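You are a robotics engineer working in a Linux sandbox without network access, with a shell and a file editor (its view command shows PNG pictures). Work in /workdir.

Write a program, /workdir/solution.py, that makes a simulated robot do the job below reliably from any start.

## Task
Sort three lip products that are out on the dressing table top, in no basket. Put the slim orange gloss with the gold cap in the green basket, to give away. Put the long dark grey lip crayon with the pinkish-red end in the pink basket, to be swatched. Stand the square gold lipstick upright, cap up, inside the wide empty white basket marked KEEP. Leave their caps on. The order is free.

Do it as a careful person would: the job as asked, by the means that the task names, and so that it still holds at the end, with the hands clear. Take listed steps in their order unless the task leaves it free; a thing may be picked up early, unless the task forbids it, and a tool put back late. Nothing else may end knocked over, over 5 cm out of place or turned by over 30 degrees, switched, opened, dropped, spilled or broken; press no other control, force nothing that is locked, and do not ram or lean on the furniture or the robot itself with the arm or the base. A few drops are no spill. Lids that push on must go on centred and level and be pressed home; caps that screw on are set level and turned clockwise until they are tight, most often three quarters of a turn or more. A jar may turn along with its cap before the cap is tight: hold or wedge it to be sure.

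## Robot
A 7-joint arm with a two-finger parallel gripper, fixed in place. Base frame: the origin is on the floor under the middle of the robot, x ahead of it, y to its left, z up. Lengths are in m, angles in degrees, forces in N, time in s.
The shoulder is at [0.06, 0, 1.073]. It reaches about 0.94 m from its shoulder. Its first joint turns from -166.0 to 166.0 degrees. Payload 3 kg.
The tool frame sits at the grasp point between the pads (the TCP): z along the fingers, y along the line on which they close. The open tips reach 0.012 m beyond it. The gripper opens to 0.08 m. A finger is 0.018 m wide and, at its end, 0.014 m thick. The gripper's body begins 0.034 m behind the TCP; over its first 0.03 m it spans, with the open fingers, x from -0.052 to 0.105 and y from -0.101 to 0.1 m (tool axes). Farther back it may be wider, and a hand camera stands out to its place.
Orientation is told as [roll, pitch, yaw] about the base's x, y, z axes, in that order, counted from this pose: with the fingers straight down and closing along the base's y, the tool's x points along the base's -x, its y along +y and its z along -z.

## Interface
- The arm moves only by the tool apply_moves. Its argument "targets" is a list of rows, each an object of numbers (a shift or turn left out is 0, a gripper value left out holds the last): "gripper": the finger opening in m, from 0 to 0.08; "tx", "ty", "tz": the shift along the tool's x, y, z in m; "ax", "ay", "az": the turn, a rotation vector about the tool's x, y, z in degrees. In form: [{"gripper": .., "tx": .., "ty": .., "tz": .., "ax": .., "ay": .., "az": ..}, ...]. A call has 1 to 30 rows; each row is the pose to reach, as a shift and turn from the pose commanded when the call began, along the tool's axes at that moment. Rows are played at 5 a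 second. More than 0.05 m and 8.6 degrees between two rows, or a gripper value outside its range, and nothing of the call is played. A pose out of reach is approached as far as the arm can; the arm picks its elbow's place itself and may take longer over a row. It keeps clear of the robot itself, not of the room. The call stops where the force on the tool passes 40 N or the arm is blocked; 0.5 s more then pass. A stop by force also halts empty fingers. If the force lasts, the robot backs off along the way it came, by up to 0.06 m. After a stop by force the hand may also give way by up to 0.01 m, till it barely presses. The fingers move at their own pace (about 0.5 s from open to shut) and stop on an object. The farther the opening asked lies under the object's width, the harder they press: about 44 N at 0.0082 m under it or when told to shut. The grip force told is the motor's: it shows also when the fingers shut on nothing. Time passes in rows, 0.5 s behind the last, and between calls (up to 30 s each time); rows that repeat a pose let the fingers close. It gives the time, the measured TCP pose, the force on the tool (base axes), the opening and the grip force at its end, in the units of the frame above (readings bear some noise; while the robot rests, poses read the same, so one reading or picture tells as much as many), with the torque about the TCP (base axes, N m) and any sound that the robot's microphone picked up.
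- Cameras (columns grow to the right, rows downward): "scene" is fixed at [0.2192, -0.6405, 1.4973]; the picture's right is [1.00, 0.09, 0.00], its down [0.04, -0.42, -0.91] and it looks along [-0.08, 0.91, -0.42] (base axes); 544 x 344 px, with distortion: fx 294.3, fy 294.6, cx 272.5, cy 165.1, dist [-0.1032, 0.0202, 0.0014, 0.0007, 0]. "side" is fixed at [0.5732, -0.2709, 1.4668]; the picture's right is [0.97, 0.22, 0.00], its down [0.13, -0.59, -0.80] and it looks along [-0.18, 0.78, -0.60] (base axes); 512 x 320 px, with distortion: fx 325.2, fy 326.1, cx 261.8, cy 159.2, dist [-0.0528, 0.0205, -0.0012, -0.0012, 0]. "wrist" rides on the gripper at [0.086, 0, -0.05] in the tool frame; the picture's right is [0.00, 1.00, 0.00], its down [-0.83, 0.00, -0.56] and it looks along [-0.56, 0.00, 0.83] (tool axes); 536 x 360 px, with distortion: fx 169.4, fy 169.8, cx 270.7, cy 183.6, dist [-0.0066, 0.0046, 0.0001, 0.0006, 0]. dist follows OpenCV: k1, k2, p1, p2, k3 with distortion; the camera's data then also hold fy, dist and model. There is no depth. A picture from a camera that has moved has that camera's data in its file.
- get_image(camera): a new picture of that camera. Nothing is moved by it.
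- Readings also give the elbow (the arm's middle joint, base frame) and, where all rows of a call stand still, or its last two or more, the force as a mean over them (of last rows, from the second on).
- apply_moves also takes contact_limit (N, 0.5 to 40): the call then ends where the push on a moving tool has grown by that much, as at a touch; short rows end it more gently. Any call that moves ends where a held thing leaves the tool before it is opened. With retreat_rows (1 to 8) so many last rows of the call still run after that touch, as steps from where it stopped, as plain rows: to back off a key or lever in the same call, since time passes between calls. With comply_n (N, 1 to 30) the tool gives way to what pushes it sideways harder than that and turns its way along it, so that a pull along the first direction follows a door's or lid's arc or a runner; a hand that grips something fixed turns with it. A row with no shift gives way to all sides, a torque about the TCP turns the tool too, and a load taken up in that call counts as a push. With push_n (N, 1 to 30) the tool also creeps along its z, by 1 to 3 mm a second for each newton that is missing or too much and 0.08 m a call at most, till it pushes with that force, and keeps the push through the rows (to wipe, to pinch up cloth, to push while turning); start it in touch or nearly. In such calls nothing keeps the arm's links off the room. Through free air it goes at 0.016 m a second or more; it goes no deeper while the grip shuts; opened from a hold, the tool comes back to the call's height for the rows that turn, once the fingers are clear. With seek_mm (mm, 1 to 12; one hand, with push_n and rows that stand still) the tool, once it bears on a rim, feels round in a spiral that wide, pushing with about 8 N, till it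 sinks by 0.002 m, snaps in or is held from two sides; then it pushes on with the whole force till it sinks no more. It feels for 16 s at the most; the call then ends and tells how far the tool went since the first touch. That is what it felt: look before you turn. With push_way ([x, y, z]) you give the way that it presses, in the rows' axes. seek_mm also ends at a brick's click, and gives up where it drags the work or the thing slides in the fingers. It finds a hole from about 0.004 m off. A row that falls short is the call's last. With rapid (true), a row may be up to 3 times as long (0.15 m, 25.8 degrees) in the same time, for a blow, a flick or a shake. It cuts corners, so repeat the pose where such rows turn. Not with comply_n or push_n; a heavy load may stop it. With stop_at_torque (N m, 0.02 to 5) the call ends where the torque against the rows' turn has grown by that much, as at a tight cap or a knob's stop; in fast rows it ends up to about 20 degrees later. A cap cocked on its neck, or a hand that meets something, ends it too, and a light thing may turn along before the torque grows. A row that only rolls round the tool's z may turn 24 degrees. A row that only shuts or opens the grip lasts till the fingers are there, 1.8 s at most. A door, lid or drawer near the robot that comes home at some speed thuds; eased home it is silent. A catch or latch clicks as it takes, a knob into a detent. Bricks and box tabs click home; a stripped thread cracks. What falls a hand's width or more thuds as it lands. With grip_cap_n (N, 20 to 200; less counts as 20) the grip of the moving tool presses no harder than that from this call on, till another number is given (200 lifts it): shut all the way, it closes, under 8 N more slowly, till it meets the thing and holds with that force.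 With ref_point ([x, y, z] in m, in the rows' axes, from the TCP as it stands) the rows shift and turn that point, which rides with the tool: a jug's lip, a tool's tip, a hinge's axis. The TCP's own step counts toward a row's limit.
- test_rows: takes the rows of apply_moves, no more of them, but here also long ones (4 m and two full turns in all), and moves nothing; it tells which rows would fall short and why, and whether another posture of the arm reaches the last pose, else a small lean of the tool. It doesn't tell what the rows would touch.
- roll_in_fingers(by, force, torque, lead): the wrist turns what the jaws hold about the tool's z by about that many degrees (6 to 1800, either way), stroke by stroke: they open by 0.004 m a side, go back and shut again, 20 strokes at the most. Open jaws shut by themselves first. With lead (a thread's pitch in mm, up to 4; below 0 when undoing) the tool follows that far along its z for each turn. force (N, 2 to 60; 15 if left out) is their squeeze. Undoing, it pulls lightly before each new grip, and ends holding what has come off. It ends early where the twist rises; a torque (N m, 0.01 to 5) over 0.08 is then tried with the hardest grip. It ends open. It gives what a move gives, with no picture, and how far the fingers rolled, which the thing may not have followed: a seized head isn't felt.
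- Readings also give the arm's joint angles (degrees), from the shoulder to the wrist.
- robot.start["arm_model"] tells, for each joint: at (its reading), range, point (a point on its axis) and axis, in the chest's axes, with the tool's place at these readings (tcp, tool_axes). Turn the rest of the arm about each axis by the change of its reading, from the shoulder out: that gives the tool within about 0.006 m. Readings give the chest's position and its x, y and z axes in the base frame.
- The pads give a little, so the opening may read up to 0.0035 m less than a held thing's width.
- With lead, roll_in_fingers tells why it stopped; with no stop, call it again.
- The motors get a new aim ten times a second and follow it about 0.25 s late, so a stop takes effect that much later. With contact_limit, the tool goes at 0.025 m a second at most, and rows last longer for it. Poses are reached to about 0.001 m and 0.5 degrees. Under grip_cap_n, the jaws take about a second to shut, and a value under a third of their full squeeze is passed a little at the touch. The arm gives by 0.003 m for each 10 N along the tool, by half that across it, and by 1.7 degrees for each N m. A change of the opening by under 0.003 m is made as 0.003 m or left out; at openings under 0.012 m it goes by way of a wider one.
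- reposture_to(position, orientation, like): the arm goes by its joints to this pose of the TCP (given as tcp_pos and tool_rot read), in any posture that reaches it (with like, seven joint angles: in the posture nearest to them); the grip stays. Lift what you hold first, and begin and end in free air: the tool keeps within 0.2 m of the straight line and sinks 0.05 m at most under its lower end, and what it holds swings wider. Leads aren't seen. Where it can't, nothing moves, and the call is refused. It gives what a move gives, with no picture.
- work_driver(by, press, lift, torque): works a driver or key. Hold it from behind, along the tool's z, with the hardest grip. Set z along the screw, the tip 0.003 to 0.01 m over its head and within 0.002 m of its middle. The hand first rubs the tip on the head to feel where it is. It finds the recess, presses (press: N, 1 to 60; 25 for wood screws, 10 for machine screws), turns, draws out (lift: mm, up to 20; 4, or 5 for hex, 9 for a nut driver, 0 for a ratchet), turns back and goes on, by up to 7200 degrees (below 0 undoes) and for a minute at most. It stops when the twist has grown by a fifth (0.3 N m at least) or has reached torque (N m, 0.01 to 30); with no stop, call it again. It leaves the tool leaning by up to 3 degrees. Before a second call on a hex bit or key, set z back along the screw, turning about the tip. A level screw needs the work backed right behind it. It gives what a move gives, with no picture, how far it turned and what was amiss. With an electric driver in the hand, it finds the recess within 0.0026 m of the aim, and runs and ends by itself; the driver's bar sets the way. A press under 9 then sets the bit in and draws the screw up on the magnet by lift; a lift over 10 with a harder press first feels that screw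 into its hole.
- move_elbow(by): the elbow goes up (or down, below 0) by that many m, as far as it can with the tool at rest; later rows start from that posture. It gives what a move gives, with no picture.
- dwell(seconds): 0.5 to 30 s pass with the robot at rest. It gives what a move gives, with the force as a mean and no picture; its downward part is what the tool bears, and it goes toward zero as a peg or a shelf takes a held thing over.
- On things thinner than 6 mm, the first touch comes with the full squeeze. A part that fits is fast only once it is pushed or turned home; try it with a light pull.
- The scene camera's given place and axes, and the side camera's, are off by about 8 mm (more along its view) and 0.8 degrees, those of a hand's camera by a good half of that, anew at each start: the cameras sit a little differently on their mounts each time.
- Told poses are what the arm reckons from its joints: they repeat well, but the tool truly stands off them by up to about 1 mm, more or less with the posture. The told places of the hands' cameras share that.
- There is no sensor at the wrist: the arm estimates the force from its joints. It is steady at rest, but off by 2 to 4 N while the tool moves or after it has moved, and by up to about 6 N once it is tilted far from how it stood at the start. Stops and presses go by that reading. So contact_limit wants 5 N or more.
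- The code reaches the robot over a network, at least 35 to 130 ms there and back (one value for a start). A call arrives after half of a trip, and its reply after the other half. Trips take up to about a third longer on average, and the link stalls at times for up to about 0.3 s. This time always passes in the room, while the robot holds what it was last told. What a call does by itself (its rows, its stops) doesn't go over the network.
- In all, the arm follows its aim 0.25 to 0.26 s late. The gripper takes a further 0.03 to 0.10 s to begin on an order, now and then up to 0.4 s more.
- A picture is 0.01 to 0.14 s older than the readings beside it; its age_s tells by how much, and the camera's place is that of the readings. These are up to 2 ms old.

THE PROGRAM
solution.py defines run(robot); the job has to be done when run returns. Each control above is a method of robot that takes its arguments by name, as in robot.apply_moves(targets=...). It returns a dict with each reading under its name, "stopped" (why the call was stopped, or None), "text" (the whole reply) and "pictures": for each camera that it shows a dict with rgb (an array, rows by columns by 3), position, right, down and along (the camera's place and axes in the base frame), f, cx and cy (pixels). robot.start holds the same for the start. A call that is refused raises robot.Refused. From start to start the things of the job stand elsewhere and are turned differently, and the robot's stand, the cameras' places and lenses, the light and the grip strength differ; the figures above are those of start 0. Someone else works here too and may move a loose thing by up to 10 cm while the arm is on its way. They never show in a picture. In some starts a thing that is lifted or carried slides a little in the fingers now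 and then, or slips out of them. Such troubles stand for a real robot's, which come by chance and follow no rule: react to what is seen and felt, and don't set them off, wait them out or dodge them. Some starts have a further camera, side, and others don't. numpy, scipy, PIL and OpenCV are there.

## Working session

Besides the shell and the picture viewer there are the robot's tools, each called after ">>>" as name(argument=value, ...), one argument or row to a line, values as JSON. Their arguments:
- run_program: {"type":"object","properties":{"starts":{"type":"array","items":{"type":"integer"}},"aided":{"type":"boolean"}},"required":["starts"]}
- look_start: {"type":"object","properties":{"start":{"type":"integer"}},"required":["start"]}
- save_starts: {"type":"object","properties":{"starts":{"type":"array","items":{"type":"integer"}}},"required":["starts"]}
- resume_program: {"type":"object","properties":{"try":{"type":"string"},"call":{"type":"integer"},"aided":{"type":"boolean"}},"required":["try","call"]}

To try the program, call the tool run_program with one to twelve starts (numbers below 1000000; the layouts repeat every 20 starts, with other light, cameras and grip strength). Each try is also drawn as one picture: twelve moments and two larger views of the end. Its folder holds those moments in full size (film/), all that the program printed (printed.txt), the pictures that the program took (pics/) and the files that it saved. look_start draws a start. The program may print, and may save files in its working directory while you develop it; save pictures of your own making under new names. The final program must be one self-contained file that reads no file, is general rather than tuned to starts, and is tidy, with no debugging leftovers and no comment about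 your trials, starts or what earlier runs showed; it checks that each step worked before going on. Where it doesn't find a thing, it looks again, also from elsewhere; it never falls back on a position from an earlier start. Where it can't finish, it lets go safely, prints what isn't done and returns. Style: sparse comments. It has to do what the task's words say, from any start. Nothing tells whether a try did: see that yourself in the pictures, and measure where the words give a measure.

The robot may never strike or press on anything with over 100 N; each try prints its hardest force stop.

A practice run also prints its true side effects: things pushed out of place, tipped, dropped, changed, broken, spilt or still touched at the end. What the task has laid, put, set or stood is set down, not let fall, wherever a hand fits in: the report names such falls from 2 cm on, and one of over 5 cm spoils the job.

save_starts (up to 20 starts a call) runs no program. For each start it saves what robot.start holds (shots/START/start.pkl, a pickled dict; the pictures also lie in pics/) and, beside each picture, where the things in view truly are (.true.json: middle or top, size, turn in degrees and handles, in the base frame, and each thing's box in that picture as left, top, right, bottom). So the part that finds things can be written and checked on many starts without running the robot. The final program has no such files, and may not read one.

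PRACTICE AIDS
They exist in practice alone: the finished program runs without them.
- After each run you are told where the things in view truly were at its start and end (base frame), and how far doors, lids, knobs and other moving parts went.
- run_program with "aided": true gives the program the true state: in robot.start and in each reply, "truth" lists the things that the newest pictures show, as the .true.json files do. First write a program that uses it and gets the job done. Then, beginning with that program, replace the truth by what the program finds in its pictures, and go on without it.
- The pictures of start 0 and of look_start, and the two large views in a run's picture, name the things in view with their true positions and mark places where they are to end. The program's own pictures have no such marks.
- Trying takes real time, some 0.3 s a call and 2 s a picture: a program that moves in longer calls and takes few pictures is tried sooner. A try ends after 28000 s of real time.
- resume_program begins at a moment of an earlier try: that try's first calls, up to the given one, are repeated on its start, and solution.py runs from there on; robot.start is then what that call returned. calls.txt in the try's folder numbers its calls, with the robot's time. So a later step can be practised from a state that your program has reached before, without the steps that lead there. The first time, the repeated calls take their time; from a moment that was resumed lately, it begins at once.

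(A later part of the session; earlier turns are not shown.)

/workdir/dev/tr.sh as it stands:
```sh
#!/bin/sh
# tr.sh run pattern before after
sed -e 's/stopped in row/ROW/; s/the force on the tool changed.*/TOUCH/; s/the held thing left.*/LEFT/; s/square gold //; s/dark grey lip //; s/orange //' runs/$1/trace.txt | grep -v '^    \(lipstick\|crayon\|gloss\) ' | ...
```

```bash
cd /workdir; echo == 47; dev/tr.sh 012_start47 'take lipstick' 0 40 | head -52; echo == 49; dev/tr.sh 012_start49 'take lipstick' 0 26 | head -34
```

```text
== 47
>> take lipstick
20 apply 1  t=52.1 [0.6883, 0.2045, 1.0199] [-0.1, 15.4, 18.1] F [-0.7, 0.1, 2.6] w 0.0518  
21 apply 20  t=56.7 [0.3887, 0.4314, 0.8726] [0.0, 0.1, 137.9] F [-2.0, -0.4, 1.0] w 0.0518  
23 picture 6
24 apply 1  t=59.0 [0.3885, 0.4328, 0.8726] [0.0, 0.0, 136.2] F [-1.2, -2.5, 1.0] w 0.0518  
25 apply 2 8 t=61.3 [0.3878, 0.4328, 0.829] [-0.3, 0.2, 135.8] F [-2.3, 0.5, 1.0] w 0.0518  
26 apply 13 5 t=64.4 [0.3885, 0.4323, 0.8104] [0.2, -0.1, 135.8] F [-0.5, -1.2, 1.8] w 0.0518  
27 apply 1  t=66.0 [0.3885, 0.4324, 0.8104] [0.1, -0.1, 135.8] F [-0.4, -1.2, 1.8] w 0.0191  
>> deliver lipstick
28 apply 3  t=67.2 [0.3887, 0.4321, 0.8862] [0.2, -0.1, 135.8] F [-3.0, -0.5, -0.8] w 0.019  
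29 apply 8  t=69.4 [0.5259, 0.6013, 0.8856] [0.3, -0.3, 135.4] F [-4.5, -2.3, 1.4] w 0.019  
  TRUE square lipstick [0.525, 0.601, 0.817] -45.0 3
  TRUE keep basket [0.597, 0.671, 0.782] -61.0 3
31 picture 7
    held 0.06 0.31 [0.0013 0.0086 7.029 ]
    confirm white 0.08 [0.0007 1.1821]
32 apply 6  t=72.7 [0.5154, 0.5831, 0.909] [-0.1, -0.3, 97.6] F [-2.0, 1.4, -0.5] w 0.019  
  TRUE square lipstick [0.515, 0.585, 0.841] -83.0 3
  TRUE keep basket [0.597, 0.67, 0.778] -61.0 0
34 picture 8
    held 0.07 0.36 [0.002  0.0094 6.2019]
35 apply 11  t=76.8 [0.5149, 0.5837, 0.9096] [-0.3, -0.2, 22.4] F [-1.3, -0.5, 1.5] w 0.019  
  TRUE square lipstick [0.517, 0.584, 0.842] -158.0 3
37 picture 9
    held 0.07 0.41 [0.0021 0.0105 5.0438]
    white 0.68 0.68 0.73
38 apply 3  t=81.2 [0.5934, 0.5902, 0.8844] [0.1, -0.2, 29.6] F [-1.0, 1.4, 0.6] w 0.019  
  TRUE square lipstick [0.595, 0.592, 0.817] -151.0 3
40 picture 10
    held 0.08 0.37 [0.0019 0.0096 5.9446]
    confirm white 0.66 [0.0022 0.1396]
41 apply 1  t=83.5 [0.5959, 0.5907, 0.8855] [-0.2, 0.1, 29.8] F [-2.8, 0.1, 0.4] w 0.019  
42 apply 2 8 t=86.5 [0.5972, 0.59, 0.8365] [0.3, -0.1, 29.8] F [-1.8, -0.4, 2.4] w 0.019 ROW 2: TOUCH
43 apply 1 8 t=87.7 [0.5967, 0.591, 0.8364] [-0.2, 0.1, 29.9] F [-0.8, -0.8, 3.6] w 0.019 ROW 1: TOUCH
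The lipstick: the hand met something on its way down.
>> recover
44 apply 2  t=88.6 [0.5966, 0.5896, 0.8851] [0.2, 0.0, 29.9] F [0.6, 0.3, 1.7] w 0.019  
45 apply 16  t=92.4 [0.3891, 0.4326, 0.8854] [-0.1, 0.0, 135.7] F [-1.7, -0.2, 1.0] w 0.019  
46 apply 2 8 t=95.3 [0.3892, 0.4323, 0.8366] [0.3, -0.3, 135.6] F [-0.6, 0.5, 3.5] w 0.019 ROW 2: TOUCH
47 apply 1 8 t=96.3 [0.3889, 0.4322, 0.8365] [0.2, -0.3, 135.6] F [-1.1, -0.9, 2.9] w 0.019 ROW 1: TOUCH
>> let_go 
--
>> take lipstick
50 apply 1  t=99.5 [0.3887, 0.4322, 0.8726] [0.2, -0.2, 136.1] F [1.5, 1.4, 2.0] w 0.052  
51 apply 3  t=100.6 [0.3884, 0.4333, 0.8759] [0.0, -17.8, 135.4] F [-3.3, -0.2, 1.6] w 0.052  
  TRUE lip crayon [0.332, 0.542, 0.757] 135.0 90
  TRUE square lipstick [0.387, 0.433, 0.768] -44.0 0
  TRUE keep basket [0.464, 0.529, 0.778] -97.0 0
53 picture 11
54 apply 8  t=104.5 [0.3779, 0.4428, 0.875] [0.0, -18.2, 82.8] F [-1.0, 0.5, 2.3] w 0.052  
56 picture 12
57 apply 6  t=108.3 [0.3878, 0.4403, 0.8758] [0.1, -17.8, 121.9] F [-2.5, -0.7, 1.0] w 0.052  
== 49
>> take lipstick
20 apply 1  t=56.4 [0.6873, 0.2041, 1.0192] [0.1, 14.9, 18.2] F [-0.2, 0.8, -0.3] w 0.0522  
21 apply 20  t=61.0 [0.4964, 0.4681, 0.8764] [0.1, -9.1, 134.1] F [-0.8, 1.0, 1.2] w 0.0522  
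23 picture 6
24 apply 1  t=63.5 [0.4959, 0.4683, 0.8755] [-0.1, -8.8, 133.5] F [-0.5, 0.6, 1.8] w 0.0522  
25 apply 2 8 t=66.0 [0.4947, 0.468, 0.8304] [-0.1, -8.8, 133.6] F [0.3, 1.2, 0.3] w 0.0522  
26 apply 13 5 t=69.2 [0.4954, 0.4676, 0.8126] [0.1, -9.2, 134.0] F [0.1, 0.2, 0.4] w 0.0522  
27 apply 1  t=71.1 [0.4954, 0.4677, 0.8128] [0.1, -9.2, 134.0] F [0.0, 0.2, 0.4] w 0.0192  
>> deliver lipstick
28 apply 3  t=72.5 [0.496, 0.4685, 0.8877] [0.1, -9.2, 134.0] F [0.3, 0.4, -0.6] w 0.0189  
29 apply 8  t=74.8 [0.6531, 0.5135, 0.8862] [0.2, -8.7, 83.0] F [-2.2, -1.3, 0.4] w 0.0189  
  TRUE square lipstick [0.653, 0.512, 0.815] -97.0 1
  TRUE keep basket [0.754, 0.553, 0.778] 135.0 0
31 picture 7
    held 0.17 0.46 [0.0041 0.0103 9.6525]
    confirm white 0.1 [0.0016 0.1177]
32 apply 2  t=77.5 [0.6242, 0.4809, 0.9122] [0.0, -0.4, 85.6] F [0.1, 0.4, -1.1] w 0.0189  
  TRUE square lipstick [0.624, 0.469, 0.842] -95.0 10
34 picture 8
    held 0.16 0.38 [ 0.0034  0.0082 12.4991]
35 apply 11  t=82.0 [0.6228, 0.4799, 0.9114] [-0.3, -0.2, 10.6] F [0.3, 1.7, 1.2] w 0.0189  
  TRUE square lipstick [0.612, 0.477, 0.841] -170.0 10
37 picture 9
    held 0.21 0.4 [ 0.0032  0.0083 12.287 ]
    white 0.67 0.6 0.67
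The lipstick: there is no way to set it down in its basket.
>> recover
--
>> take lipstick
43 apply 1  t=97.2 [0.4957, 0.4678, 0.876] [-0.1, -9.4, 134.6] F [0.4, 1.3, -0.3] w 0.0518  
44 apply 3  t=98.5 [0.4955, 0.4683, 0.8783] [0.1, -27.9, 133.9] F [-0.4, 0.4, 0.5] w 0.0518  
  TRUE square lipstick [0.496, 0.467, 0.765] -46.0 0
46 picture 10
47 apply 1  t=101.1 [0.4967, 0.4682, 0.8771] [0.1, -27.9, 135.0] F [0.2, 0.2, 1.2] w 0.0518  
```

View /workdir/runs/012_start47/film.png

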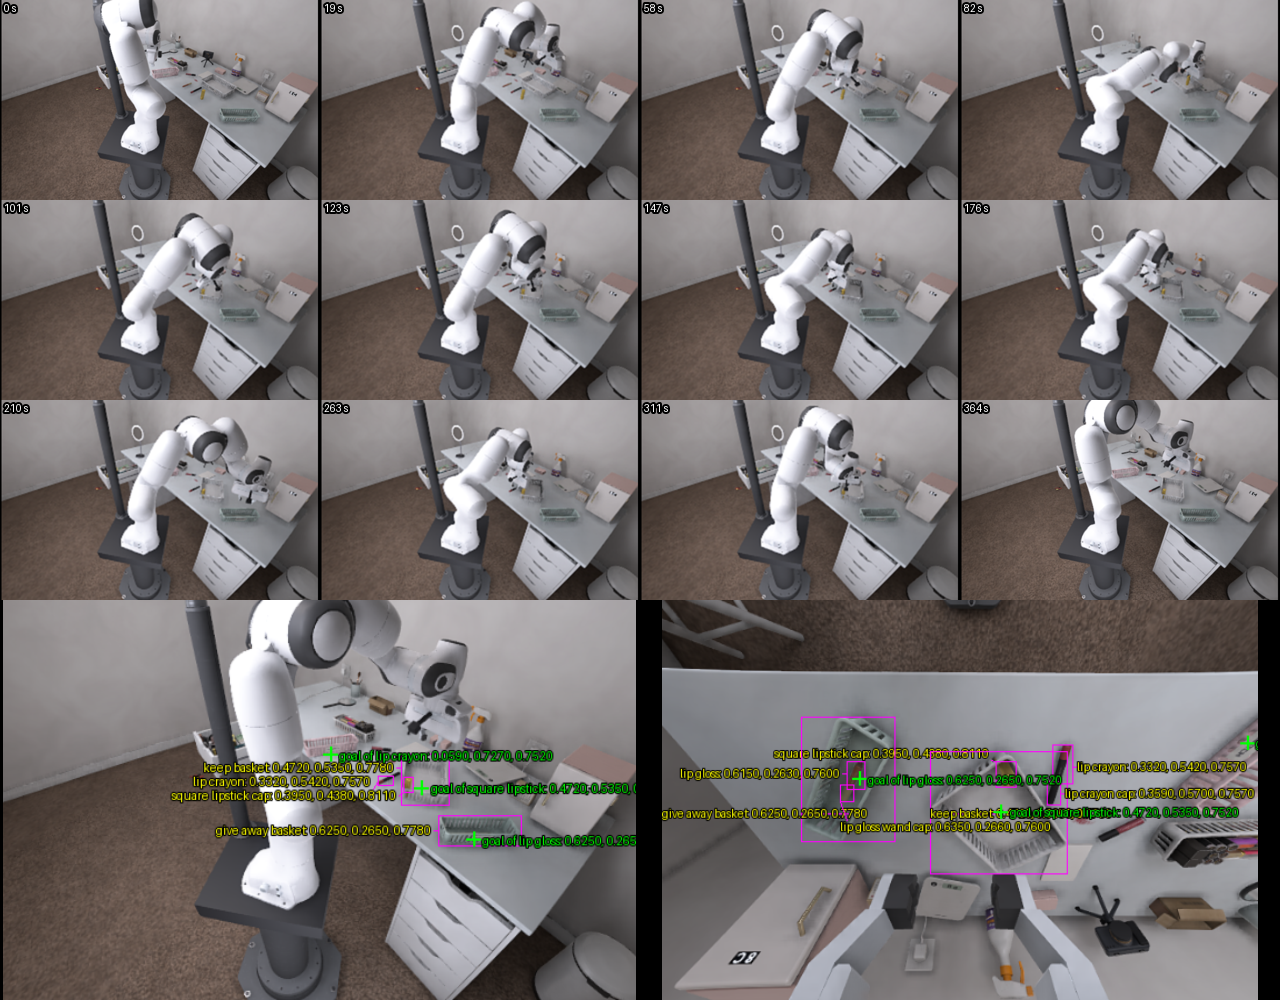

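```bash
cd /workdir; cat dev/p1_head.py; cat dev/p2_see.py
```

```text
"""Sorts three lip products into their baskets, guided by the wrist camera."""
from contextlib import suppress
from dataclasses import dataclass
from itertools import product

import cv2
import numpy as np
from scipy import ndimage
from scipy.optimize import least_squares, minimize
from scipy.spatial import ConvexHull
from scipy.spatial.transform import Rotation

UP = np.array([0.0, 0.0, 1.0])
TOOL_DOWN = np.diag([-1.0, 1.0, -1.0])
USUAL_TABLE_HEIGHT = 0.75
RIM_HEIGHT, RIM_RADIUS, FLOOR = 0.053, 0.003, 0.002
RIM_HALF_SIZE = {"green": (0.1245, 0.0385), "pink": (0.1245, 0.0385), "white": (0.125, 0.085)}
TIP, PALM = 0.0125, -0.0338
SHOULDER, WRIST_REACH = np.array([0.06, 0.0, 1.073]), 0.713
MAX_FALL, FALL_COST, LEVER_COST = 0.0195, 0.002, 0.004
GRIP_FORCE, ROUNDS = 30, 3


@dataclass(frozen=True)
class Product:
    """A product's x axis points to its cap; its colour changes at `split`, and `clear` of its base has none."""
    name: str
    basket: str
    length: float
    radius: float
    split: float
    colours: tuple
    upright: bool = False
    clear: float = 0.0


LIPSTICK = Product("square gold lipstick", "white", 0.086, 0.010, -0.012, ("gold", "gold"), True)
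CRAYON = Product("dark grey lip crayon", "pink", 0.122, 0.007, -0.035, ("red", "dark"))
GLOSS = Product("orange gloss", "green", 0.0985, 0.0075, 0.02, ("orange", "tan"), clear=0.005)
PRODUCTS = (LIPSTICK, CRAYON, GLOSS)


def turn(axis, degrees):
    angles = np.asarray(degrees, float)[..., None] * np.eye(3)["xyz".index(axis)]
    return Rotation.from_rotvec(angles, degrees=True).as_matrix()


def pose(position, rotation=np.eye(3)):
    position, rotation = np.asarray(position, float), np.asarray(rotation, float)
    out = np.zeros(np.broadcast_shapes(position.shape[:-1], rotation.shape[:-2]) + (4, 4))
    out[..., :3, :3], out[..., :3, 3], out[..., 3, 3] = rotation, position, 1
    return out


def shifted(poses, shift):
    return pose(poses[..., :3, 3] + shift, poses[..., :3, :3])


def apply(poses, points):
    return points @ np.swapaxes(poses[..., :3, :3], -1, -2) + poses[..., None, :3, 3]


def heading(vector):
    return np.degrees(np.arctan2(vector[..., 1], vector[..., 0]))


def gap(a, b):
    """How far two poses are apart, in metres and degrees."""
    angle = Rotation.from_matrix(a[:3, :3].T @ b[:3, :3]).magnitude()
    return np.linalg.norm(a[:3, 3] - b[:3, 3]), np.degrees(angle)


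def corners(*sections):
    """Corners of a convex solid given by rectangles (x0, x1, y0, y1, z)."""
    return np.array([(x, y, s[4]) for s in sections for x in s[:2] for y in s[2:4]])


def hand_parts(opening):
    """Convex parts of the hand in the tool frame: two fingers, palm, plug and camera."""
    y = opening / 2
    finger = corners((-0.009, 0.009, y, y + 0.014, TIP), (-0.0105, 0.0105, y, y + 0.0263, -0.024),
                     (-0.0105, 0.0105, y, y + 0.0263, PALM))
    palm = corners((-0.0175, 0.0175, -0.097, 0.097, PALM), (-0.022, 0.022, -0.104, 0.104, -0.045),
                   (-0.032, 0.032, -0.104, 0.104, -0.095), (-0.032, 0.032, -0.104, 0.104, -0.126))
    plug = corners((-0.053, -0.02, -0.018, 0.018, -0.045), (-0.053, -0.02, -0.018, 0.018, -0.085))
    camera = corners((0.08, 0.106, -0.017, 0.017, -0.044), (0.03, 0.118, -0.017, 0.017, -0.09))
    return [finger, finger * [1, -1, 1], palm, plug, camera]


def outline(item, start=None, end=None, grow=0.0):
    """Corners of a product, or of a stretch of it, in its own frame."""
    angles = np.radians(np.arange(15, 360, 30))
    ring = np.c_[np.cos(angles), np.sin(angles)]
    flat = 0.75 * item.radius * item.upright
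    ring = flat * np.sign(ring) + (item.radius + grow - flat) * ring / ring.max()
    ends = (-item.length / 2 - grow if start is None else start, item.length / 2 + grow if end is None else end)
    return np.c_[np.repeat(ends, len(ring)), np.tile(ring, (2, 1))]


def resting(item, x, y, yaw, level, standing=False):
    """Pose of a product that lies or stands on a surface at `level`."""
    if standing:
        return pose([x, y, level + item.length / 2], turn("z", yaw) @ turn("y", -90))
    return pose([x, y, level + item.radius], turn("z", yaw))


def stands(place):
    return abs(place[2, 0]) > 0.8


def rim_points(colour, spacing, inset=0.0):
    """Points along a basket's rim, in the basket's frame, with their outward normals."""
    half = RIM_HALF_SIZE[colour]
    points, normals = [], []
    for axis, sign in product((0, 1), (-1, 1)):
        span = half[1 - axis] - inset
        for along in np.linspace(-span, span, int(2 * span / spacing) + 2):
            normal = sign * np.eye(3)[axis]
            points.append(normal * half[axis] + along * np.eye(3)[1 - axis] + RIM_HEIGHT * UP)
            normals.append(normal)
    return np.array(points), np.array(normals)


def inside(colour, basket, points, margin=0.0):
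    local = apply(np.linalg.inv(basket), np.atleast_2d(points))
    return (np.abs(local[..., :2]) < np.array(RIM_HALF_SIZE[colour]) - margin).all(-1)


# ---------------------------------------------------------------- seeing

COLOUR_TESTS = {
    "red": lambda light, r, b: (r - 0.38, b + 0.15),
    "dark": lambda light, r, b: (0.3 * (-0.85 - light), 0.2 - r, b + 0.16),
    "orange": lambda light, r, b: (r - 0.25, -0.11 - b, b + 0.55),
    "tan": lambda light, r, b: (0.29 - r, 1.5 * (-0.12 - b), b + 0.46, 0.3 * (light + 1.1)),
    "gold": lambda light, r, b: (-0.21 - b, 0.42 - r, -0.9 * b - r - 0.06),
    "green": lambda light, r, b: (3 * (-(r + b) / 2 - 0.028), b + 0.2, 0.03 - r),
    "pink": lambda light, r, b: (2 * (r - 0.075), 0.35 - r, 2 * (b + 0.07), 0.3 * (light + 0.8)),
    "pale": lambda light, r, b: (0.3 * (light + 0.85), 0.27 - r, b + 0.16),
    "bare": lambda light, r, b: (0.3 * (light + 0.45), 2 * (0.07 - abs(r)), 2 * (0.07 - abs(b))),
}


def sample(image, pixels, outside=0.0):
    """Bilinear values of a one-channel image at (x, y) pixels."""
    return ndimage.map_coordinates(image, [pixels[..., 1], pixels[..., 0]], order=1, cval=outside)


class View:
    """One wrist picture, with the tool's pose and the finger opening at which it was taken."""

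    def __init__(self, picture, tool, opening):
        self.tool, self.opening = tool, opening
        self.log = np.log(cv2.GaussianBlur(picture["rgb"].astype("f4"), (0, 0), 0.6) + 4)
        self.focal = np.array([picture["f"], picture.get("fy", picture["f"])])
        self.centre = np.array([picture["cx"], picture["cy"]]) - 0.5
        self.dist = np.array(picture.get("dist", np.zeros(5)), float)
        axes = Rotation.from_matrix(np.c_[picture["right"], picture["down"], picture["along"]])
        self.camera = self.told = pose(picture["position"], axes.as_matrix())
        self.maps = {}

    def correct(self, mount):
        self.camera = self.told @ pose(mount[:3], Rotation.from_rotvec(mount[3:]).as_matrix())

    def develop(self, mount, cast):
        """Masks the hand and expresses the colours relative to the table top."""
        self.correct(mount)
        self.seen = np.ones(self.log.shape[:2], "f4")
        for part in hand_parts(self.opening)[:3]:
            self.hide(apply(self.tool, part[part[:, 2] > -0.05]), 2)
        light = self.log.mean(2)
        self.colour = (light - np.percentile(light[self.seen > 0], 75),
                       self.log[..., 0] - self.log[..., 1] - cast[0], self.log[..., 2] - self.log[..., 1] - cast[1])
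        return self

    def hide(self, points, border):
        hull = cv2.convexHull(self.project(points).round().astype("i4"))
        cv2.fillConvexPoly(self.seen, hull, 0)
        cv2.polylines(self.seen, [hull], True, 0, 2 * border)
        self.maps.clear()

    def project(self, points):
        local = (points - self.camera[:3, 3]) @ self.camera[:3, :3]
        flat = np.clip(local[..., :2] / np.maximum(local[..., 2:], 1e-3), -2.5, 2.5)
        k1, k2, p1, p2, k3 = self.dist
        square = (flat ** 2).sum(-1, keepdims=True)
        gain = 1 + square * (k1 + square * (k2 + square * k3)) + 2 * (flat @ [p2, p1])[..., None]
        return (flat * gain + square * [p2, p1]) * self.focal + self.centre

    def point_at(self, pixel, height):
        """Where the ray through a pixel meets a level plane."""
        flat = cv2.undistortPoints(((pixel - self.centre) / self.focal).reshape(1, 1, 2), np.eye(3), self.dist)
        ray = self.camera[:3, :3] @ np.append(flat, 1)
        return self.camera[:3, 3] + ray * (height - self.camera[2, 3]) / min(ray[2], -1e-3)

    def shade(self, name):
        """From 1 where a pixel has that colour to -1 where it has not; 0 where the hand hides it."""
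        if name == "any":
            return self.seen
        if name not in self.maps:
            margin = np.min(COLOUR_TESTS[name](*self.colour), 0)
            self.maps[name] = np.clip(margin / 0.07, -1, 1) * self.seen
        return self.maps[name]

    def integrate(self, names, points):
        """The area of a convex solid's silhouette, followed by the sums of shades over it."""
        hull = cv2.convexHull(self.project(points).astype("f4"))[:, 0].astype(float)
        (x0, y0), (x1, y1) = hull.T, np.roll(hull, 1, 0).T
        step = np.ptp(y0) / 48
        rows = y0.min() + step * (np.arange(48) + 0.5)
        share = (rows[:, None] - y0) / np.where(y1 == y0, 1e-9, y1 - y0)
        cross, hit = x0 + share * (x1 - x0), (share >= 0) & (share <= 1)
        span = np.array([np.where(hit, cross, x0.max()).min(1), np.where(hit, cross, x0.min()).max(1)])
        pixels = np.stack([np.clip(span + 0.5, 0, self.seen.shape[1]), np.tile(rows, (2, 1))], -1)
        sums = [np.diff(span, axis=0).sum()]
        for name in names:
            if ("sum", name) not in self.maps:
                self.maps["sum", name] = np.pad(np.cumsum(self.shade(name), 1), ((0, 0), (1, 0)))
            sums.append(np.diff(sample(self.maps["sum", name], pixels), axis=0).sum())
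        return np.array(sums) * step


def calibrate(views):
    """The camera's offset on its mount, from the dark finger pads, and the table's colour cast."""
    light = [view.log.mean(2) for view in views]
    steady = np.exp(np.max([image - np.percentile(image, 75) for image in light], 0))
    steady = cv2.GaussianBlur(steady, (0, 0), 0.7)
    y = views[0].opening / 2 + 0.0047
    pads = np.array([[0.0, -y, 0.003], [0.0, y, 0.003]])
    found = []
    for x, y in views[0].project(apply(views[0].tool, pads)).astype(int):
        window = np.zeros(steady.shape, bool)
        window[max(y - 50, 0):y + 50, max(x - 50, 0):x + 50] = True
        dark, bright = np.percentile(steady[window], [3, 60])
        blobs = ndimage.label(ndimage.binary_opening(window & (steady < 0.62 * dark + 0.38 * bright), iterations=3))[0]
        blob = blobs == 1 + np.argmax(np.bincount(blobs.ravel(), minlength=2)[1:])
        found.append(ndimage.center_of_mass(ndimage.binary_fill_holes(blob))[::-1])
    spread = np.array([0.004, 0.004, 0.009, 0.007, 0.007, 0.007])

    def misfit(mount):
        for view in views:
            view.correct(mount)
        error = np.mean([view.project(apply(view.tool, pads)) for view in views], 0) - found
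        return np.append(error / 0.5, mount / spread)

    mount = least_squares(misfit, np.zeros(6), x_scale=spread).x
    tints = []
    for view, image in zip(views, light):
        table = (image > np.percentile(image, 60)) & (view.develop(mount, (0, 0)).seen > 0)
        tints.append(np.c_[view.colour[1][table], view.colour[2][table]])
    return mount, np.median(np.vstack(tints), 0)


def climb(score, start, steps, tolerance=0.02):
    """Local maximum of a score, as (value, parameters)."""
    start, steps = np.asarray(start, float), np.asarray(steps, float)
    simplex = np.vstack([np.zeros(len(steps)), np.eye(len(steps))])
    best = minimize(lambda x: -score(start + x * steps), simplex[0], method="Nelder-Mead",
                    options={"initial_simplex": simplex, "xatol": tolerance, "fatol": np.inf, "maxfev": 400})
    return -best.fun, start + best.x * steps


def evidence(item, place, views, grow=0.0):
    """Per view, in pixels: the product's silhouette, its unhidden part, and the votes for its colours."""
    end = item.length / 2 + grow
    base, cap = (apply(place, outline(item, *stretch, grow - item.clear / 4))
                 for stretch in ((item.clear - end, item.split), (item.split, end)))
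    sums = []
    for view in views:
        cap_nearer = place[:3, 0] @ (view.camera[:3, 3] - place[:3, 3]) > item.split
        near, far = item.colours[::-1] if cap_nearer else item.colours
        sums.append(view.integrate(("any", far), np.vstack([base, cap])))
        if near != far:
            _, gained, lost = view.integrate((near, far), cap if cap_nearer else base)
            sums[-1][2] += gained - lost
    return np.array(sums).T


def likeness(item, place, views):
    """How well the pictures show the product's colours where it would be: -1 to 1."""
    area, seen, votes = evidence(item, place, views)
    weights = (seen > 0.25 * area) / np.maximum(area, 1)
    return votes @ weights / max(seen @ weights, 0.6)


def fit_product(item, placed, start, steps, views, spread=np.inf):
    """Best parameters of the pose `placed(parameters)`; `spread` ties them to the start.

    Blur makes a coloured patch look thinner than its thing, so the thickness is fitted along.
    """
    area, seen, _ = evidence(item, placed(start), views)
    weights = np.sqrt(seen) / np.maximum(area, 1) / max(np.sqrt(seen).sum(), 1)

    def score(t):
        votes = evidence(item, placed(t[:-1]), views, t[-1])[2]
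        return votes @ weights - np.sum(((t[:-1] - start) / spread) ** 2) - (t[-1] / 0.01) ** 2

    best = np.append(start, 0)
    for scale in (1, 0.4):
        value, best = climb(score, best, scale * np.append(steps, 0.0005), 0.05)
    return value, best[:-1]


def openness(item, place, views):
    """How much of the product's surroundings is pale, like the table or an empty basket: -1 to 1."""
    rings = sum(view.integrate(("any", "pale"), apply(place, outline(item, grow=0.02)))
                - view.integrate(("any", "pale"), apply(place, outline(item, grow=0.004))) for view in views)
    return rings[2] / max(rings[1], 1.0)


def find_product(item, views, level, near=None, within=0.16):
    """The product's pose on a surface at `level`, or None. One view can't tell if it has fallen over."""
    stances = {stands(near)} if len(views) == 1 else {False, item.upright}
    seeds = []
    for view in views:
        count, _, stats, centres = cv2.connectedComponentsWithStats((view.shade(item.colours[0]) > 0).astype("u1"))
        for blob, standing in product(np.argsort(-stats[1:count, 4])[:12] + 1, stances):
            point = view.point_at(centres[blob], level + (item.length / 2 if standing else item.radius))
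            wanted = np.hypot(*point[:2]) < 1.05 if near is None else np.hypot(*(point[:2] - near[:2, 3])) < within
            if stats[blob, 4] < 8 or not wanted:
                continue
            back = 0 if item.upright else (item.length / 2 - item.split) / 2
            yaws = np.arange(0, 90 if standing else 180 if item.upright else 360, 12.0)
            tries = [(*(point + back * turn("z", yaw)[:, 0])[:2], yaw) for yaw in yaws]
            best = max(tries, key=lambda t: likeness(item, resting(item, *t, level, standing), [view]))
            place = resting(item, *best, level, standing)
            seeds.append((likeness(item, place, views) + openness(item, place, [view]), best, standing))
    results = []
    for _, start, standing in sorted(seeds, reverse=True)[:4]:
        def placed(t):
            return resting(item, *t, level, standing)

        place = placed(fit_product(item, placed, np.array(start), (0.003, 0.003, 25 if standing else 5), views)[1])
        match = likeness(item, place, views)
        room = openness(item, place, views)
        TRACE.append((item.name, round(match, 2), round(room, 2), standing, np.round(start, 3)))
        if match > 0.1 and room > 0.1:
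            results.append((match + 0.3 * room, place))
    return max(results, key=lambda result: result[0])[1] if results else None


def squared(held):
    """A product's pose in the tool frame once the pads have centred it and turned it square to them."""
    return pose(held[:3, 3] * [1, 0, 1], turn("y", np.degrees(np.arctan2(-held[2, 0], held[0, 0]))))


def fit_held(item, held, view):
    """The held product's pose in the tool frame, changed only if the picture shows that it has slid."""
    def placed(t):
        return view.tool @ pose([t[0], 0, t[1]], turn("y", t[2])) @ held

    def fit(angle):
        return fit_product(item, placed, np.array([0.0, 0.0, angle]), (0.003, 0.003, 5), [view], np.array([0.04, 0.04, 150]))

    value, best = fit(0)
    TRACE.append(("held", round(likeness(item, placed(np.zeros(3)), [view]), 2), round(likeness(item, placed(best), [view]), 2), np.round(best, 4)))
    return held


def rim_likeness(colour, basket, views):
    """Per rim point and view: how well it shows a bright tube with a darker inside, and if it is seen."""
    points, normals = rim_points(colour, 0.006, 0.012)
    points, normals = apply(basket, points), normals @ basket[:3, :3].T
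    scores, seen = [], []
    for view in views:
        sight = points - view.camera[:3, 3]
        across = np.cross(np.cross(UP, normals), sight)
        across /= np.linalg.norm(across, axis=1, keepdims=True) * np.sign((across * normals).sum(1, keepdims=True) + 1e-9)
        blur = np.maximum(0.0015, 0.9 * np.linalg.norm(sight, axis=1) / view.focal[0])[:, None]
        offsets = (-RIM_RADIUS - blur, np.minimum(blur - RIM_RADIUS, 0), np.maximum(RIM_RADIUS - blur, 0), RIM_RADIUS + blur)
        pixels = view.project(np.array([points + offset * across for offset in offsets]))
        light, r, b = (sample(channel, pixels) for channel in view.colour)
        tint = {"green": -(r + b) / 2, "pink": r / 2, "white": 0 * r}[colour]
        inner = np.tanh((light[1] - light[0]) / 0.15)
        outer = np.tanh((np.abs(light[2] - light[3]) + 4 * (tint[2] - tint[3])) / 0.25)
        seen.append(sample(view.seen, pixels).min(0))
        scores.append((inner + outer) / 2 * seen[-1])
    return np.array(scores), np.array(seen)


def fit_basket(colour, basket, views, step, free_height=False):
    """Refines a basket's pose; returns it with its likeness."""
    def moved(t):
        return basket @ pose([t[0], t[1], t[3] if free_height else 0], turn("z", t[2]))

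    def score(t):
        scores, seen = rim_likeness(colour, moved(t), views)
        return scores.sum() / max(seen.sum(), 30) - 20 * t[0] ** 2

    steps = np.array([step, step, 500 * step, step][:3 + free_height])
    match, best = climb(score, 0 * steps, steps)
    match, best = climb(score, best, steps / 3)
    return moved(best), match


def tinted(colour, basket, views):
    """How much of a basket's floor and rim has that basket's colour: -1 to 1."""
    points = rim_points(colour, 0.02)[0]
    points = apply(basket, np.vstack([points, points * [0.85, 0.5, 0.05]]))
    shade = "bare" if colour == "white" else colour
    pixels = [view.project(points) for view in views]
    return (sum(sample(view.shade(shade), at).sum() for view, at in zip(views, pixels))
            / max(sum(sample(view.seen, at).sum() for view, at in zip(views, pixels)), 10))


def find_basket(colour, views, level, near=None, free_height=False):
    """The basket's pose, from its rim's outline in a top-down projection of the pictures, or None."""
    cell = 0.003
    middle, reach = (np.array([0.35, 0.5]), 0.75) if near is None else (near[:2], 0.3)
    ticks = np.arange(-round(reach / cell), round(reach / cell) + 1) * cell
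    plane = np.dstack([*(np.meshgrid(ticks, ticks) + middle[:, None, None]), np.full((len(ticks),) * 2, level + RIM_HEIGHT)])
    layers, weight = 0, 0
    for view in views:
        pixels = view.project(plane).astype("f4")
        light, seen, tint = (cv2.remap(image, pixels, None, cv2.INTER_LINEAR)
                             for image in (view.colour[0], view.seen, view.shade("bare" if colour == "white" else colour)))
        seen = cv2.erode(seen, np.ones((5, 5)))
        light = cv2.GaussianBlur(light, (0, 0), 0.7)
        ridges = []
        for angle in np.radians(np.arange(0, 180, 15)):
            ahead, behind = (ndimage.shift(light, sign * np.array([np.cos(angle), -np.sin(angle)]), order=1) for sign in (2, -2))
            ridges.append(np.tanh((light - np.minimum(ahead, behind)) / 0.12) * (light > np.maximum(ahead, behind) - 0.1))
        ridges = np.array(ridges) - np.roll(ridges, 6, 0) * 0.7
        layers, weight = layers + np.array([*ridges, tint]) * seen, weight + seen
    layers = [cv2.GaussianBlur(layer, (0, 0), 0.8) for layer in (layers / np.maximum(weight, 1)).astype("f4")]
    long, wide = (round(half / cell) for half in RIM_HALF_SIZE[colour])
    seeds, size = [], len(ticks)
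    for yaw in range(0, 180, 3):
        warp = cv2.getRotationMatrix2D((size // 2, size // 2), yaw, 1)
        sides, ends, tint = (cv2.warpAffine(layers[k], warp, (size, size)) for k in (round(yaw / 15) % 12, round(yaw / 15 + 6) % 12, 12))
        sides, ends = cv2.blur(sides, (2 * long - 5, 1)), cv2.blur(ends, (1, 2 * wide - 5))
        score = (np.roll(sides, wide, 0) + np.roll(sides, -wide, 0) + np.roll(ends, long, 1) + np.roll(ends, -long, 1)) / 4
        score += np.minimum(cv2.blur(tint, (2 * long + 1, 2 * wide + 1)), 0.1 if colour == "white" else 1)
        row, column = np.unravel_index(score.argmax(), score.shape)
        offset = turn("z", yaw)[:2, :2] @ ticks[[column, row]]
        seeds.append((score.max(), pose([*(middle + offset), level], turn("z", yaw))))
    seeds.sort(key=lambda seed: -seed[0])
    basket, match = max((fit_basket(colour, seed, views, 0.003, free_height) for _, seed in seeds[:3]), key=lambda fit: fit[1])
    tint = tinted(colour, basket, views)
    TRACE.append((colour, round(float(seeds[0][0]), 2), round(match, 2), round(tint, 2)))
    return basket if match > 0.25 and tint > 0 else None
```

```bash
cd /workdir; cat dev/p3_plan.py
```

```text
# ---------------------------------------------------------------- planning

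def hand(yaw, pitch=0.0, roll=0.0):
    """Tool axes: fingers down, pitched about their closing line, rolled about the level line across it."""
    return turn("z", yaw) @ turn("x", roll) @ TOOL_DOWN @ turn("y", pitch)


def way_down(tools):
    """The steepest way down that keeps the plane between the fingers in its place."""
    way = tools[..., :3, 1] * tools[..., 2:3, 1] - UP
    return way / np.linalg.norm(way, axis=-1, keepdims=True)


def lowest(tools, points):
    return apply(tools, points)[..., 2].min(-1)


def twist(tools):
    """The hand's turn about the vertical, counted from the direction in which the arm points."""
    return (heading(tools[..., :3, 1]) - heading(tools[..., :3, 3] - SHOULDER) + 45) % 360 - 135


def strain(tools):
    """A cost that grows toward the limits of the arm's reach and of its wrist, and is infinite past them."""
    fingers = tools[..., :3, 2]
    out = tools[..., :3, 3] - 0.207 * fingers - SHOULDER
    stretch = np.hypot((out * fingers).sum(-1), np.linalg.norm(np.cross(out, fingers), axis=-1) - 0.088)
    turned = np.abs(twist(tools) - 45)
    cost = (np.maximum(stretch - 0.675, 0) / 0.025) ** 2 + (turned / 130) ** 2 + 3 * np.abs(1 + fingers[..., 2]) ** 0.75
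    return np.where((stretch < WRIST_REACH) & (turned < 150), cost, np.inf)


def change(tools, now):
    """A small cost that keeps a plan from being swapped for one that is barely better."""
    likeness = (tools[..., :3, :3] * now[:3, :3]).sum((-1, -2))
    return 0.3 * (likeness < 2.98) + np.minimum(np.linalg.norm(tools[..., :2, 3] - now[:2, 3], axis=-1) / 0.1, 0.3)


def route(start, goal):
    """Evenly spaced poses up to the goal, turning the way that the wrist allows."""
    swing = heading(goal[:3, 3] - SHOULDER) - heading(start[:3, 3] - SHOULDER) + twist(goal) - twist(start)
    lean = Rotation.from_matrix(start[:3, :3].T @ turn("z", -swing) @ goal[:3, :3]).as_rotvec()
    count = 1 + int(max(gap(start, goal)[0] / 0.03, (abs(swing) + np.degrees(np.linalg.norm(lean))) / 7))
    shares = np.arange(1, count + 1)[:, None] / count
    axes = turn("z", swing * shares[:, 0]) @ start[:3, :3] @ Rotation.from_rotvec(shares * lean).as_matrix()
    return pose(start[:3, 3] + shares * (goal[:3, 3] - start[:3, 3]), axes)


def free_travel(tools, opening, obstacles, margin):
    """How far past each pose the hand gets on its way down before it nears a sphere (x, y, z, radius)."""
    nearby = np.linalg.norm(obstacles[:, None, :2] - tools[:, :2, 3], axis=-1).min(1) < 0.14
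    local = apply(np.linalg.inv(tools), obstacles[nearby, :3]).astype("f4")
    way = np.einsum("nji,nj->ni", tools[:, :3, :3], way_down(tools))
    travel = np.full(len(tools), np.inf)
    for part in hand_parts(opening):
        enter, leave = np.full(local.shape[:2], -np.inf), np.full(local.shape[:2], np.inf)
        for plane in np.unique(ConvexHull(part).equations.round(6), axis=0):
            rate = (way @ plane[:3])[:, None] + 1e-9
            times = (local @ plane[:3] + plane[3] - obstacles[nearby, 3] - margin) / rate
            np.maximum(enter, times, out=enter, where=rate > 0)
            np.minimum(leave, times, out=leave, where=rate < 0)
        travel = np.minimum(travel, enter.min(1, where=enter < leave, initial=np.inf))
    return travel


@dataclass
class Move:
    """A pose at which the fingers take or release a product, and their opening on the way."""
    cost: float
    tool: np.ndarray
    opening: float


def grasps(item, place, level, obstacles, now):
    """The best grasp for each way that the product can sit in the hand, cheapest first."""
    if stands(place):
        offsets, yaws = [np.sign(place[2, 0]) * (item.length / 2 - 0.025)], heading(place[:3, 2]) + np.arange(0, 360, 90)
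    else:
        offsets, yaws = np.linspace(-1, 1, 5) * (item.length / 2 - 0.014), heading(place[:3, 0]) + np.array([0, 180])
    pitches = (-50, -45, -38, -28, -18, -9, 0, 9, 18, 28, 38, 45, 50)
    rolls = (0,) if item.upright else (-11, -8, -4, 0, 4, 8, 11)
    offset, yaw, pitch, roll = np.array(list(product(offsets, yaws, pitches, rolls))).T
    anchors = pose(place[:3, 3] + offset[:, None] * place[:3, 0], hand(yaw, pitch, roll))
    ways = way_down(anchors)
    best = {}
    for play, margin, extra in ((0.022, 0.008, 0), (0.022, 0.002, 1.5), (0.009, 0.002, 3)):
        opening = 2 * item.radius + play + 0.01 * item.upright
        parts = hand_parts(opening)
        to_table = (lowest(anchors, np.vstack(parts[:2])) - level) / -ways[:, 2]
        depth = np.minimum(np.minimum(to_table, 0), free_travel(anchors, opening, obstacles, margin))
        tools = shifted(anchors, np.maximum(depth, -1)[:, None] * ways)
        bite = depth + TIP * np.cos(np.radians(pitch)) + 0.009 * np.abs(np.sin(np.radians(pitch)))
        costs = extra + strain(tools) + change(tools, now) + np.abs(roll) / 8 + np.maximum(item.radius - bite, 0) / 0.0012
        costs += 0 if item.upright else np.abs(offset) / LEVER_COST
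        fit = (bite > 0.0025) & (lowest(tools, np.vstack(parts[2:])) > level + 0.006) & np.isfinite(costs)
        for k in np.flatnonzero(fit):
            key = offset[k], yaw[k], pitch[k]
            if key not in best or costs[k] < best[key].cost:
                best[key] = Move(costs[k], tools[k], opening)
    return sorted(best.values(), key=lambda move: move.cost)


def release(item, held, basket, obstacles, now, limit=np.inf):
    """The gentlest way to set a product, posed as `held` in the tool frame, on its basket's floor; or None."""
    floor = np.array(RIM_HALF_SIZE[item.basket]) - 0.008
    axis = held[:3, 0]
    if item.upright:
        pitch, rest, opening = np.arctan2(axis[0], -axis[2]), item.length / 2, 0.05
        grid = product(np.linspace(-0.07, 0.07, 5), np.linspace(-0.04, 0.04, 5), range(0, 360, 15), [0], [0])
    else:
        pitch, rest, opening = np.arctan(axis[2] / axis[0]), item.radius, 0.018
        spots = np.linspace(-1, 1, 7) * (floor[0] - item.length / 2 - 0.014)
        grid = product(spots, [0], (0, 180), (-21, -18, -15, -12, -9, -6, -3, 0, 3, 6, 9, 12, 15, 18, 21), (-13, -11, -9, -7, -4, 0, 4, 7, 9, 11, 13))
    x, y, yaw, slope, roll = np.array(list(grid)).T
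    tools = pose([0, 0, 0], hand(yaw, np.degrees(pitch) + slope, roll))
    middle, ways = (tools @ held)[:, :3, 3], way_down(tools)
    z = FLOOR - lowest(tools @ held, outline(item))
    y = y - item.upright * middle[:, 1] + (z - RIM_HEIGHT) * ways[:, 1] / ways[:, 2]
    tools = shifted(tools, np.c_[x - middle[:, 0], y, z])
    within = (np.abs(apply(tools @ held, outline(item))[..., :2]) < floor - 0.008).all((1, 2))
    within &= lowest(tools, np.vstack(hand_parts(opening))) > (FLOOR + 0.008 if item.upright else -1)
    fall = z + middle[:, 2] - FLOOR - rest
    costs = strain(basket @ tools) + change(basket @ tools, now) + np.abs(roll) / 5 + (x / 0.1) ** 2 + item.upright * (y / 0.07) ** 2
    usable = np.flatnonzero(within & (fall < MAX_FALL) & (costs + fall / FALL_COST < limit))
    if not len(usable):
        return None
    tools = basket @ tools[usable]
    lift = np.maximum(-free_travel(tools, opening, obstacles, 0.008 if item.upright else 0.0015), 0)
    fall = fall[usable] + lift
    costs = np.where(fall < (0.001 if item.upright else MAX_FALL), costs[usable] + (fall + lift / 3) / FALL_COST, np.inf)
    k = costs.argmin()
    return Move(costs[k], shifted(tools[k], -lift[k] * way_down(tools[k])), opening) if costs[k] < limit else None


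def plan(item, place, basket, level, obstacles, now):
    """The grasp that, together with the release that it allows, costs least; or None."""
    best, limit = None, np.inf
    for grasp in grasps(item, place, level, np.vstack([obstacles, spheres(item, place, 0.001)]), now):
        if grasp.cost >= limit:
            break
        move = release(item, np.linalg.inv(grasp.tool) @ place, basket, obstacles, now, limit - grasp.cost)
        if move is not None:
            best, limit = grasp, grasp.cost + move.cost
    return best


def spheres(item, place, margin):
    along = np.linspace(-1, 1, 10)[:, None] * (item.length / 2 - item.radius)
    return np.c_[place[:3, 3] + along * place[:3, 0], np.full(10, item.radius + margin)]
```

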